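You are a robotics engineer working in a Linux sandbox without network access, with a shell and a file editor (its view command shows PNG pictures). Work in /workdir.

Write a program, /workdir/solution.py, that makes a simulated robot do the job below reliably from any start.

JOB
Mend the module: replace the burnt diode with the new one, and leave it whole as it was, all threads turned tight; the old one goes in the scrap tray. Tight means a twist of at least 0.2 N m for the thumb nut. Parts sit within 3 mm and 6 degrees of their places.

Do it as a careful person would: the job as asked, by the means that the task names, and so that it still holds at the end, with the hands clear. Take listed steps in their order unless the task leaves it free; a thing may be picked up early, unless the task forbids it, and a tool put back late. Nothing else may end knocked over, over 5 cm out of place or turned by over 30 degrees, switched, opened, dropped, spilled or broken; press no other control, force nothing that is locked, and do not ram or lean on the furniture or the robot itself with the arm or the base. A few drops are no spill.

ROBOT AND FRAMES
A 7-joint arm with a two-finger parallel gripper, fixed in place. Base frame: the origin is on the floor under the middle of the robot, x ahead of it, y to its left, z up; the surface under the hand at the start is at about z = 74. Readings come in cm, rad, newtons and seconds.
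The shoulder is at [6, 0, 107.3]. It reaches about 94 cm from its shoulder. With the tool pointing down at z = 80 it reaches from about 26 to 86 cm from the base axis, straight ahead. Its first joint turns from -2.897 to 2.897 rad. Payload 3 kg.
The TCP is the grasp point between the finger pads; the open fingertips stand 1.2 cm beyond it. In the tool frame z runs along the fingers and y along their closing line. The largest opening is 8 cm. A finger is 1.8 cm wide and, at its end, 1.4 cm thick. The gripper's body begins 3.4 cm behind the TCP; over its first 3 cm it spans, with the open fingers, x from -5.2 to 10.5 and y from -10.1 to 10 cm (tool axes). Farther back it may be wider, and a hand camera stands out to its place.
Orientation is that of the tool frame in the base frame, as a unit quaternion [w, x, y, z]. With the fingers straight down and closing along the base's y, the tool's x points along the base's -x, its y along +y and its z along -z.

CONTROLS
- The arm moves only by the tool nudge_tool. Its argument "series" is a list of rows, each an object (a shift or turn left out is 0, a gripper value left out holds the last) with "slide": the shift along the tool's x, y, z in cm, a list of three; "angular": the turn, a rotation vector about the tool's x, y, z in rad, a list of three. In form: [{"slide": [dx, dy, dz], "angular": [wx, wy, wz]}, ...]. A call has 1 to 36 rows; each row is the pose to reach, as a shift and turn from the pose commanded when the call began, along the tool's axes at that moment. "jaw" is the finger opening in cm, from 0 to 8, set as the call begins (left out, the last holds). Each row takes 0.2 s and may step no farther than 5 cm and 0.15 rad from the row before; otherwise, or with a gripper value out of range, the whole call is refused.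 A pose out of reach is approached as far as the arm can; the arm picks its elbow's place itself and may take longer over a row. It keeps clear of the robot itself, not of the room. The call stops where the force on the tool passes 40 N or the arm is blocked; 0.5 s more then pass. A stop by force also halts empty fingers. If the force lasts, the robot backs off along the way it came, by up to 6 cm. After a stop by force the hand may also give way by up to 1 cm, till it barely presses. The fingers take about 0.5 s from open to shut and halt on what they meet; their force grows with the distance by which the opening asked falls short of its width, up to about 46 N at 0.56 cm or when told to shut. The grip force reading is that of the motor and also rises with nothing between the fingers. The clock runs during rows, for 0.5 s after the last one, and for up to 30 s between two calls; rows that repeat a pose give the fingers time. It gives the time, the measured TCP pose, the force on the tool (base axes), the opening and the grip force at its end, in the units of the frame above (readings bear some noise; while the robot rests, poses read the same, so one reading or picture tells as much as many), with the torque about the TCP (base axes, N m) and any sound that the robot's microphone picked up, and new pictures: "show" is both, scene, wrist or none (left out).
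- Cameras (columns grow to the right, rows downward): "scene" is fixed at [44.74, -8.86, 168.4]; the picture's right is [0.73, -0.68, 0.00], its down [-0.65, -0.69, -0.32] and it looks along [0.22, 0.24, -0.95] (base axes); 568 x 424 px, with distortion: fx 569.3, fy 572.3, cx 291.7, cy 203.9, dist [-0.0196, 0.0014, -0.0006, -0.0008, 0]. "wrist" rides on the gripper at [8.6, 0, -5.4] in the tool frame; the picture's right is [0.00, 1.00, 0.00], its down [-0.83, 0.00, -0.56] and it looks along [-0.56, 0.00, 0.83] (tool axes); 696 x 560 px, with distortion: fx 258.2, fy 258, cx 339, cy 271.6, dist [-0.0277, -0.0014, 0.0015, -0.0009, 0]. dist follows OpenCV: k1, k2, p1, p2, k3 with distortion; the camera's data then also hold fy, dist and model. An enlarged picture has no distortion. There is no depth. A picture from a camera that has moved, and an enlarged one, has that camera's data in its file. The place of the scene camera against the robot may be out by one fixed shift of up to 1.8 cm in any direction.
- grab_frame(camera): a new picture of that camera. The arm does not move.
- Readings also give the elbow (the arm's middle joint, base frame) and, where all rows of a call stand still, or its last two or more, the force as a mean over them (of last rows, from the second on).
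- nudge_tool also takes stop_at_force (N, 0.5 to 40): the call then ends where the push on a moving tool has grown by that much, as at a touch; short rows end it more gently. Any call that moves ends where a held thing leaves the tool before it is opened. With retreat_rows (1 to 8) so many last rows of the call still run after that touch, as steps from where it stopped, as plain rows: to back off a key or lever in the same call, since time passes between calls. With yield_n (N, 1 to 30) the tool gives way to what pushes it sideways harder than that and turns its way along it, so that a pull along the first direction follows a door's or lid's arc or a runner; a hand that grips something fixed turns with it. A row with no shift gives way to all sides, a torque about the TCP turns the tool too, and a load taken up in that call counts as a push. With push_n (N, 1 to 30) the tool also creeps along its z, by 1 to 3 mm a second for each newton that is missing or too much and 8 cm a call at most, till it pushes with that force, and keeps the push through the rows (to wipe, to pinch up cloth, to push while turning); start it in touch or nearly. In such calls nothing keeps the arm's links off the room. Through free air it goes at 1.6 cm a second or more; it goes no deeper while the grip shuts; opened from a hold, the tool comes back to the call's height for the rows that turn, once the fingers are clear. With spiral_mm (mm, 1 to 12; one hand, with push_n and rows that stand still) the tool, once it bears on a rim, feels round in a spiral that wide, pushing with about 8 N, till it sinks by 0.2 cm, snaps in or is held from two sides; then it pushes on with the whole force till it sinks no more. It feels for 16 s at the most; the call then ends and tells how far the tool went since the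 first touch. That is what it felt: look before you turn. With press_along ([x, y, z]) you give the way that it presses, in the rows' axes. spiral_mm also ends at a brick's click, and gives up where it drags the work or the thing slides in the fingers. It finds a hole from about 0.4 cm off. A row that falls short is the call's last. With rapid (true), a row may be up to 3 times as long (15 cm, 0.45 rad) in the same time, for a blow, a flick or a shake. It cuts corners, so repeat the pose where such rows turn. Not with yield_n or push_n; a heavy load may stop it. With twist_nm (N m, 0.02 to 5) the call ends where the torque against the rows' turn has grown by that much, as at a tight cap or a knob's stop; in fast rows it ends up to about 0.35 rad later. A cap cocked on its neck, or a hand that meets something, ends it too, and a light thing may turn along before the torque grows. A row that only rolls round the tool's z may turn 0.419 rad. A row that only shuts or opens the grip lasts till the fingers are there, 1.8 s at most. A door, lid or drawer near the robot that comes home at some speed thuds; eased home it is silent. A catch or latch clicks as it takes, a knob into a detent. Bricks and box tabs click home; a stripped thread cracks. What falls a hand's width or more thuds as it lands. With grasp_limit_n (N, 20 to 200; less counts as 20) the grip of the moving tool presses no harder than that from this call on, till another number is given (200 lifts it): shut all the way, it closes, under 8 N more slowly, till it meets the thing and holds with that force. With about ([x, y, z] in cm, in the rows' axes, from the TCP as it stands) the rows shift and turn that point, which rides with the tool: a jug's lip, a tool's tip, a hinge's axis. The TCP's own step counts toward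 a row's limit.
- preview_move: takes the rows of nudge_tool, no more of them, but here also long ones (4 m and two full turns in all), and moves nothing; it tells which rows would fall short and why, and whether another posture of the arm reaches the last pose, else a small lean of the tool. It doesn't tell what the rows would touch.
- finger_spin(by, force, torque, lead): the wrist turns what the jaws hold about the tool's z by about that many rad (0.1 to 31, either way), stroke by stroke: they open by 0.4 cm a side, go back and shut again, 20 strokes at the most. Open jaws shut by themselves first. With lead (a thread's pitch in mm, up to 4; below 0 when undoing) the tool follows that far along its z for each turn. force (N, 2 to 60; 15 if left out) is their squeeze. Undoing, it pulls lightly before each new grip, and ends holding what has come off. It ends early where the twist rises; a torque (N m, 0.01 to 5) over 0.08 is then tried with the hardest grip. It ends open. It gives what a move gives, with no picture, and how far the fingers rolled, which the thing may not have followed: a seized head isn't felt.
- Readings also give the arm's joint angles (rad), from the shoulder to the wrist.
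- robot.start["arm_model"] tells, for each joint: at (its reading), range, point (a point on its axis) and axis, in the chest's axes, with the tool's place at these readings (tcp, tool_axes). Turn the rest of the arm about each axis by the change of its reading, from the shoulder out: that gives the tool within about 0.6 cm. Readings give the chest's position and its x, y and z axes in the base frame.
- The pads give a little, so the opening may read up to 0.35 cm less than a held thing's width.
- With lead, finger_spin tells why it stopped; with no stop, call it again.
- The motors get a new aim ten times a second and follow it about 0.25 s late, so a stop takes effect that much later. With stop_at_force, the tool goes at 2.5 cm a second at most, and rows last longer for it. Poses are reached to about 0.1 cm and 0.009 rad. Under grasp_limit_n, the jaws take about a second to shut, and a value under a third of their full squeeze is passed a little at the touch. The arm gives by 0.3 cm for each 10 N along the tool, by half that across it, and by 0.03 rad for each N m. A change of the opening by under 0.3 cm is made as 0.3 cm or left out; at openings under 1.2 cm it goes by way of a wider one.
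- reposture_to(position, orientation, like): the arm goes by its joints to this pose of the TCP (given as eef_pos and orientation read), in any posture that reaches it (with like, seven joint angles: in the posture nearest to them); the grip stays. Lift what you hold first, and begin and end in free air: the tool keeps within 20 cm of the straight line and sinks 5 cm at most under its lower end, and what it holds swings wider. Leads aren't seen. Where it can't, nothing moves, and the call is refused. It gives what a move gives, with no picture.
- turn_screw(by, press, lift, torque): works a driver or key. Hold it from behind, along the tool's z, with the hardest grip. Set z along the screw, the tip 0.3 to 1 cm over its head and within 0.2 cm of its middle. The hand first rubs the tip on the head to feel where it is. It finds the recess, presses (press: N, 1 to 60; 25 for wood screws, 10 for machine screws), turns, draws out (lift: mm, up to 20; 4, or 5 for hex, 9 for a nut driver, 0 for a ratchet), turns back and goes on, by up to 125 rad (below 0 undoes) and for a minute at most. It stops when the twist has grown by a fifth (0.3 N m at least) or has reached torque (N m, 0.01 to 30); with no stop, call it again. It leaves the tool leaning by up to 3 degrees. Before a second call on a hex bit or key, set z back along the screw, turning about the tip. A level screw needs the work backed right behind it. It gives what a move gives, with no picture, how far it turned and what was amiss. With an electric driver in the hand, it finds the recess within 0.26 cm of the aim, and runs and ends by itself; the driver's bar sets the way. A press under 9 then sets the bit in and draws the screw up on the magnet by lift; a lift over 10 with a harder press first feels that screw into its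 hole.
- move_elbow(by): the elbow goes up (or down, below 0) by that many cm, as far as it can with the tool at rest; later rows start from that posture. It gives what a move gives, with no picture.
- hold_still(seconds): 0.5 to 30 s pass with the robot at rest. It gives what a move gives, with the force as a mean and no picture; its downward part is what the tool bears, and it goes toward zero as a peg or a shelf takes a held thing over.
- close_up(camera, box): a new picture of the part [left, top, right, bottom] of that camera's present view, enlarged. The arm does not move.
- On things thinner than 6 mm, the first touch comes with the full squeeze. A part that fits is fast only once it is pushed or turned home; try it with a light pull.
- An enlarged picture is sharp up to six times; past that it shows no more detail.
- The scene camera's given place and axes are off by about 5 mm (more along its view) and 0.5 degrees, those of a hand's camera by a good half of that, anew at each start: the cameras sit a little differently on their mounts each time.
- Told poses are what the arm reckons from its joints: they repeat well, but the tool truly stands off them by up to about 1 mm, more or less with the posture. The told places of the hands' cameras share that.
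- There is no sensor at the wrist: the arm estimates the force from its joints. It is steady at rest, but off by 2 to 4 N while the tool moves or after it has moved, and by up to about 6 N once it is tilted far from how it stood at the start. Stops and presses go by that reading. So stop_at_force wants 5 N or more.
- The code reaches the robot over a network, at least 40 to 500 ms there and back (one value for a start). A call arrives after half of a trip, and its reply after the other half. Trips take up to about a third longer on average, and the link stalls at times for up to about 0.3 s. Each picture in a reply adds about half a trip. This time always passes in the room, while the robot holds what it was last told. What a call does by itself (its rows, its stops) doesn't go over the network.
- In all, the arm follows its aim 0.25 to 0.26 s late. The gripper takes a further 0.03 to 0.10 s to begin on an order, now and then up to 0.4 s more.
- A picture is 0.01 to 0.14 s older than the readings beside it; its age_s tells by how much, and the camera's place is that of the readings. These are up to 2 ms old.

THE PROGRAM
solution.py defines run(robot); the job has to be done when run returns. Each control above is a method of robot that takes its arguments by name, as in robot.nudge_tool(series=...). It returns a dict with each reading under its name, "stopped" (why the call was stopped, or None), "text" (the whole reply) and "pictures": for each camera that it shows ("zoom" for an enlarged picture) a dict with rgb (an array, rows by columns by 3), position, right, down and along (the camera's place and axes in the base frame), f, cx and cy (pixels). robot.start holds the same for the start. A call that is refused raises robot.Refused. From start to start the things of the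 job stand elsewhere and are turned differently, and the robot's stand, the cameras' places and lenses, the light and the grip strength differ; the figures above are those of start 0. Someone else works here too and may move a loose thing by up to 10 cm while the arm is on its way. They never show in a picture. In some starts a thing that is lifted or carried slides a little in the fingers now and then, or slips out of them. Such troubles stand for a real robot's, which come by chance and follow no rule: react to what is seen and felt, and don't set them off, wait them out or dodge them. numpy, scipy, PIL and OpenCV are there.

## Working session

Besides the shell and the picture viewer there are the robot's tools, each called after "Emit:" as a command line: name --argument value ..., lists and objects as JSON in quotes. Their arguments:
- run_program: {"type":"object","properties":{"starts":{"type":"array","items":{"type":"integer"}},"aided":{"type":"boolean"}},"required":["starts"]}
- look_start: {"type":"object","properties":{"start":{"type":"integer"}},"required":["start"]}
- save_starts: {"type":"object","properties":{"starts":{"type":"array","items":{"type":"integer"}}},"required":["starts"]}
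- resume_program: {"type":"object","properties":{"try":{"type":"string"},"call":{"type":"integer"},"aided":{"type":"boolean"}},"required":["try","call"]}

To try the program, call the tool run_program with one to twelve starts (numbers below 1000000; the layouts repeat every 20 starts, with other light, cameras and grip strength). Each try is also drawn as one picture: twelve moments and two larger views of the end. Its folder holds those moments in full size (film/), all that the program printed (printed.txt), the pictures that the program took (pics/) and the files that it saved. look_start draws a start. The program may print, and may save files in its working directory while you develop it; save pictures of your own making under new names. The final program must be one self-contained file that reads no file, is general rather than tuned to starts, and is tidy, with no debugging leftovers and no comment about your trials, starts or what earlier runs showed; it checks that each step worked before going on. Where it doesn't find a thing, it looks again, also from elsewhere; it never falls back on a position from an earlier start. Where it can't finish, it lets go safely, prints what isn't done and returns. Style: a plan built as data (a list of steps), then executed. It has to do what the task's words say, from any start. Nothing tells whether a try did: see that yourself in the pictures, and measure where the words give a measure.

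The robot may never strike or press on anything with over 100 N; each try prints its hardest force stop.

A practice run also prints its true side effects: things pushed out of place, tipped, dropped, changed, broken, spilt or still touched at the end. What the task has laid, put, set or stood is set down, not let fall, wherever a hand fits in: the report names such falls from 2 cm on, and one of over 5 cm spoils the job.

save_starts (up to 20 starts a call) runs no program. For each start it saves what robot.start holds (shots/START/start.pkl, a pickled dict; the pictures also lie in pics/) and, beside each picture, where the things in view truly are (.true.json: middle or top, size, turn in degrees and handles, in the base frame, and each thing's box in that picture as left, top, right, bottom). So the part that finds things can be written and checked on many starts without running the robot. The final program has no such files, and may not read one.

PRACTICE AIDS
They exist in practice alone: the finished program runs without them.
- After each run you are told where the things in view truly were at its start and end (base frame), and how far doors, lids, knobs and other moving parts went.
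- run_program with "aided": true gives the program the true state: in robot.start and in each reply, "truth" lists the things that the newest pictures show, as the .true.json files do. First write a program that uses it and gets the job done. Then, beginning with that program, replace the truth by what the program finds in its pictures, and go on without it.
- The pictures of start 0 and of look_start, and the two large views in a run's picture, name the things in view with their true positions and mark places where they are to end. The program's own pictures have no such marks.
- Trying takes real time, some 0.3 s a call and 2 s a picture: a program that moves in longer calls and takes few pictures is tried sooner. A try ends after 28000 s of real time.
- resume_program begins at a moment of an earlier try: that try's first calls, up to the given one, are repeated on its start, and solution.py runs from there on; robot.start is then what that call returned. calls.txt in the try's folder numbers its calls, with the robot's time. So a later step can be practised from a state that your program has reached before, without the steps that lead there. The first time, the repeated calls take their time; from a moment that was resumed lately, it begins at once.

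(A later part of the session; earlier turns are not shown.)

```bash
        self.module = self.bench.module

    # ----- picking and placing

    def reach_for(self, thing, tool):
        """Bring the open fingers down round a thing."""
        self.bench.travel(shift(z=HOVER) @ tool, jaw=thing.kind.opening)
        for _ in range(2):
            if not self.arm.feel_down(tool):
                self.arm.settle(tool)
                return
        raise Trouble(f"the fingers met something on their way to the {thing.name}")

    def grip(self, thing, hold):
        """Shut the fingers on a thing and lift it clear."""
        self.arm.set_jaw(0)
        width = min(thing.kind.grips, key=lambda grip: -abs(placed(spin(-grip[0]), hold[:3, 1])[0]))[1]
        if abs(self.arm.opening - width + 0.08) > 0.3:
            thing.known = thing.base is self.module
            self.let_go(thing.kind.opening)
            raise Trouble(f"the fingers missed the {thing.name}")
        thing.put(self.arm.frame @ inverse(hold), self.arm)
        self.arm.carrying = True
        self.lift()

    def lift(self):
        room = self.bench.room([self.arm.aim], self.arm.opening, margin=0.5)[0]
        self.arm.rise(np.clip(1.2 - room, 2, 8), step=0.6)

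    def let_go(self, opening):
        self.arm.set_jaw(opening)
        self.arm.rise(HOVER, step=1.0)

    def pick(self, thing, places=None):
        for _ in range(5):
            if thing.base is self.module:
                self.eyes.inspect()
            elif not thing.known:
                self.eyes.find(thing)
            hold, before = self.bench.plan_hold(thing, places), thing.frame
            if thing.base is not self.module:
                self.bench.travel(shift(z=HOVER) @ before @ hold, jaw=min(thing.kind.opening + 2, 8))
                if not self.eyes.check(thing) or gap(before, thing.frame)[0] > 0.5:
                    continue
            self.reach_for(thing, thing.frame @ hold)
            self.grip(thing, hold)
            return
        raise Trouble(f"the {thing.name} does not stay in one place")

    def hover(self, thing, places, height):
        """Hold a thing so high over the best of some places. Gives that place, or None if none suits its hold."""
        for _ in range(3):
            goal, before = self.bench.choose(thing, places), thing.local
            if goal is None:
                return None
            self.bench.travel(shift(z=height) @ goal @ inverse(thing.local))
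            if not self.eyes.check_in_hand(thing):
                raise Trouble(f"the {thing.name} has turned in the fingers")
            if gap(before, thing.local)[1] < 0.05:
                break
        return goal

    def bring(self, thing, places, height):
        """Fetch a thing to above one of some places, changing grip on the way where that is needed."""
        for _ in range(4):
            self.pick(thing, places)
            goal = self.hover(thing, places, height)
            if goal is not None:
                return goal
            self.set_down(thing, self.bench.stopovers(thing, places))
        raise Trouble(f"no grip on the {thing.name} suits its place")

    def lower(self, thing, goal):
        """Sink a held thing on to a place till it bears. Gives how far above the place it has stopped."""
        tool = goal @ inverse(thing.local)
        self.arm.settle(shift(z=self.arm.aim[2, 3] - tool[2, 3]) @ tool)
        for _ in range(3):
            before = self.arm.frame[2, 3]
            touched = self.arm.feel_down(tool, beyond=0.7)
            if not touched or self.arm.frame[2, 3] < tool[2, 3] + 0.15 or self.arm.frame[2, 3] > before - 0.1:
                break
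        return self.arm.frame[2, 3] - tool[2, 3]

    def release(self, thing, goal):
        """Set a held thing down on the level place under it."""
        if self.lower(thing, goal) > 0.6:
            raise Trouble(f"something is in the way under the {thing.name}")
        if goal[2, 2] > 0.8:
            level = placed(goal, corners(thing.kind.bounds))[:, 2].min()
            goal = shift(*goal[:2, 3], level) @ spin(yaw_of(goal))
        thing.put(goal)
        self.let_go(thing.kind.opening)

    def set_down(self, thing, places):
        goal = self.hover(thing, places, HOVER - 1)
        if goal is None:
            raise Trouble(f"the {thing.name} can't be set down as it is held")
        self.release(thing, goal)

    def put_aside(self, thing):
        """See to it that a part lies clear of the box."""
        if thing.base is None and not thing.known:
            self.eyes.find(thing)
        if thing.base is None and placed(thing.frame, corners(thing.kind.bounds))[:, 2].min() < TABLE + 1.0:
            return
        if thing.base is not self.arm:
            self.pick(thing)
        self.set_down(thing, self.bench.parking(thing))

    def over_seat(self, part, turns, height):
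        """Fetch a part to above its seat on the module. Gives the pose in which it is to sit."""
        self.eyes.inspect()
        seats = np.array([self.module.frame @ seat for seat in turns])
        goal = self.bring(part, Places(seats, most_lean=0.25), height)
        self.eyes.confirm_module()
        return goal

    # ----- nuts

    def over_stud(self, nut, roll):
        return upright_tool(nut.middle + GRIP_DEPTH * UP, roll)

    def unscrew(self, nut):
        self.eyes.inspect()
        self.reach_for(nut, self.over_stud(nut, STROKE / 2))
        while nut.local[2, 3] + STROKE_ADVANCE < NUT_FREE:
            self.arm.stroke(-STROKE, -STROKE_ADVANCE, NUT_SQUEEZE)
            if abs(self.arm.opening - NUT.grips[0][1]) > 0.25:
                self.let_go(NUT.opening)
                raise Trouble(f"the fingers missed the {nut.name}")
            nut.local = shift(z=STROKE_ADVANCE) @ nut.local
            self.arm.stroke(STROKE, 0, NUT.opening)
            self.arm.settle(self.over_stud(nut, STROKE / 2))
        for _ in range(4):
            if "come off" in self.arm.spin_fingers(by=-15, force=30, lead=-10 * THREAD_PITCH)["text"]:
                self.grip(nut, holds_of(NUT, [0.0])[0])
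                return
        raise Trouble(f"the {nut.name} does not come off")

    def start_thread(self, nut, goal):
        """Set a held nut on its stud and give it the first stroke, about the stud's axis."""
        if abs(self.lower(nut, shift(z=NUT_FREE - NUT_SEAT) @ goal)) > 0.2:
            raise Trouble(f"the {nut.name} missed its stud")
        tool, stud = self.arm.frame, goal[:3, 3]
        angle = STROKE / 2 - posture(tool)[2]
        shares = np.linspace(0, 1, int(angle / 0.14) + 2)[1:]
        self.arm.follow([shift(z=-0.08 - STROKE_ADVANCE * share) @ spin_about(stud, -angle * share) @ tool
                         for share in shares])
        nut.mount(self.module, nut.seat)
        nut.local = shift(z=NUT_FREE - NUT_SEAT - STROKE_ADVANCE * angle / STROKE) @ nut.seat
        self.arm.set_jaw(NUT.opening)
        self.arm.settle(self.over_stud(nut, STROKE / 2))

    def run_down(self, nut):
        """Turn a started nut down and tight."""
        while nut.local[2, 3] - STROKE_ADVANCE > NUT_SEAT:
            self.arm.stroke(-STROKE, 0, NUT.opening)
            self.arm.settle(self.over_stud(nut, -STROKE / 2))
            self.arm.stroke(STROKE, STROKE_ADVANCE, NUT_SQUEEZE)
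            nut.local = shift(z=-STROKE_ADVANCE) @ nut.local
        self.arm.stroke(-STROKE, 0, NUT.opening)
        nut.local = nut.seat
        for _ in range(5):
            self.arm.settle(self.over_stud(nut, -STROKE / 2))
            reply = self.arm.spin_fingers(by=12, force=50, lead=10 * THREAD_PITCH, torque=TIGHTENING_TORQUE)
            if "twist at the wrist rose" in reply["text"] or "turns too hard" in reply["text"]:
                self.let_go(NUT.opening)
                return
        raise Trouble(f"the {nut.name} does not come tight")

    # ----- the steps of the plan

    def survey(self):
        self.eyes.survey()

    def locate(self, thing):
        if not thing.known:
            self.eyes.find(thing)

    def take_off_nut(self, nut):
        if nut.base is self.module:
            self.unscrew(nut)
        self.put_aside(nut)

    def read_sink(self):
        self.eyes.read_sink()

    def read_diodes(self):
        self.eyes.read_diodes()

    def scrap(self, diode):
        tray = self.bench["scrap tray"]
        if diode.base is None:
            self.locate(diode)
        if not self._in_tray(diode):
            self.locate(tray)
            before = tray.frame
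            lies = [spin(turn) @ diode.kind.resting(rest) for turn in np.arange(8) * np.pi / 4
                    for rest in diode.kind.rests]
            goal = self.bring(diode, Places(before @ shift(z=TRAY_FLOOR) @ np.array(lies)), HOVER + 1)
            tray.known = self.eyes.spot_large(tray, [self.eyes.wide()])
            if not tray.known or gap(before, tray.frame)[0] > 2:
                raise Trouble("the tray has moved")
            self.release(diode, goal)
            if not self.eyes.check(diode):
                self.eyes.find(diode)
        if not self._in_tray(diode):
            raise Trouble(f"the {diode.name} is not in the tray")

    def _in_tray(self, thing):
        tray = self.bench["scrap tray"]
        return tray.known and (np.abs(placed(inverse(tray.frame), thing.middle)) < TRAY.bounds[1]).all()

    def fit(self, part, force):
        """Lower a part on to its seat, and press it home with this force if it stops short."""
        if part.base is self.module:
            self.put_aside(part)
        goal = self.over_seat(part, [part.seat], STUD_TOP + 0.8 - part.seat[2, 3])
        if self.lower(part, goal) > 0.15:
            self.arm.press_down(force)
        if part.kind is not DIODE:
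            self.lower(part, goal)
        if abs(part.frame[2, 3] - goal[2, 3]) > 0.25:
            raise Trouble(f"the {part.name} does not go home")
        part.mount(self.module, part.seat)
        self.let_go(part.kind.opening)
        self.eyes.verify(part)

    def screw_on(self, nut):
        if nut.base is self.module:
            self.take_off_nut(nut)
        self.eyes.inspect()
        self.locate(nut)
        seats = np.array([self.module.frame @ nut.seat @ spin(turn) for turn in NUT.twins])
        goal = self.bring(nut, Places(seats, most_lean=0.15), 2.5)
        self.eyes.confirm_module()
        start = self.over_stud(Thing(nut.name, NUT, local=goal), -STROKE / 2 + 0.2)
        turn = stance_of(start)[3] - stance_of(goal @ inverse(nut.local))[3]
        goal = spin_about(goal[:3, 3], turn) @ goal
        self.bench.travel(shift(z=2.5) @ goal @ inverse(nut.local))
        self.eyes.check_in_hand(nut)
        self.start_thread(nut, goal)
        self.run_down(nut)
        self.eyes.verify(nut)

    def withdraw(self):
        point = self.arm.aim[:3, 3] * (0.8, 0.8, 0) + (TABLE + 25) * UP
        self.bench.travel(upright_tool(point, np.clip(self.arm.roll, -2, 2)))

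    # ----- after a trouble

    def recover(self):
        """Get back to an empty hand in free air."""
        thing = self.bench.held
        if thing and not self.arm.carrying:
            thing.put(thing.frame)
            thing.known = False
        if not self.bench.held:
            self.let_go(min(self.arm.opening + 1.3, 8))
            return
        self.lift()
        self.eyes.check_in_hand(thing)
        goal = self.bench.choose(thing, self.bench.parking(thing))
        if goal is not None:
            self.bench.travel(shift(z=HOVER) @ goal @ inverse(thing.local))
        self.arm.feel_down(shift(z=TABLE + 1.3 - self.arm.aim[2, 3]) @ self.arm.aim)
        thing.put(thing.frame)
        thing.known = False
        self.let_go(thing.kind.opening)


@dataclass
class Step:
    words: str
    action: object
    thing: str = None
    settings: tuple = ()


PLAN = [
    Step("survey the table", Job.survey),
    Step("find the scrap tray", Job.locate, "scrap tray"),
    Step("find the new diode", Job.locate, "new diode"),
    Step("take off the first thumb nut", Job.take_off_nut, "first nut"),
    Step("take off the second thumb nut", Job.take_off_nut, "second nut"),
    Step("take off the lid", Job.put_aside, "lid"),
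    Step("look at the heat sink", Job.read_sink),
    Step("take off the heat sink", Job.put_aside, "heat sink"),
    Step("look at the diodes", Job.read_diodes),
    Step("put the burnt diode in the scrap tray", Job.scrap, "burnt diode"),
    Step("plug in the new diode", Job.fit, "new diode", (24,)),
    Step("put the heat sink back", Job.fit, "heat sink", (8,)),
    Step("put the lid back", Job.fit, "lid", (8,)),
    Step("screw the second thumb nut on tight", Job.screw_on, "second nut"),
    Step("screw the first thumb nut on tight", Job.screw_on, "first nut"),
]
ATTEMPTS = 4


def attempt(action, *arguments, troubles):
    """Tells whether an action went through; prints why if it did not."""
    try:
        action(*arguments)
    except troubles as trouble:
        print(f"  trouble: {trouble}")
        return False
    return True


def carry_out(job, step, troubles):
    things = [job.bench[step.thing]] if step.thing else []
    for _ in range(ATTEMPTS):
        if attempt(step.action, job, *things, *step.settings, troubles=troubles):
            return True
        if not any(attempt(job.recover, troubles=troubles) for _ in range(ATTEMPTS)):
            break
    return False


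def run(robot):
    job, troubles = Job(robot), (Trouble, robot.Refused)
    for index, step in enumerate(PLAN):
        print(step.words)
        if not carry_out(job, step, troubles):
            print("Not done: " + "; ".join(later.words for later in PLAN[index:]))
            break
    else:
        print("The module is mended.")
    attempt(job.withdraw, troubles=troubles)
E
python - <<'E'
s=open('/workdir/src/a_geometry.py').read()
s=s.replace('''def nudged(''','''def spin_about(point, angle):
    """A turn about the upright line through a point."""
    return shift(*point) @ spin(angle) @ shift(*-point)


def nudged(''')
open('/workdir/src/a_geometry.py','w').write(s)
E
cd dev && python -c "
from dl import *
print(len(HAND_POINTS), len(hand_points(3)))"
```

```text
954 1258
```

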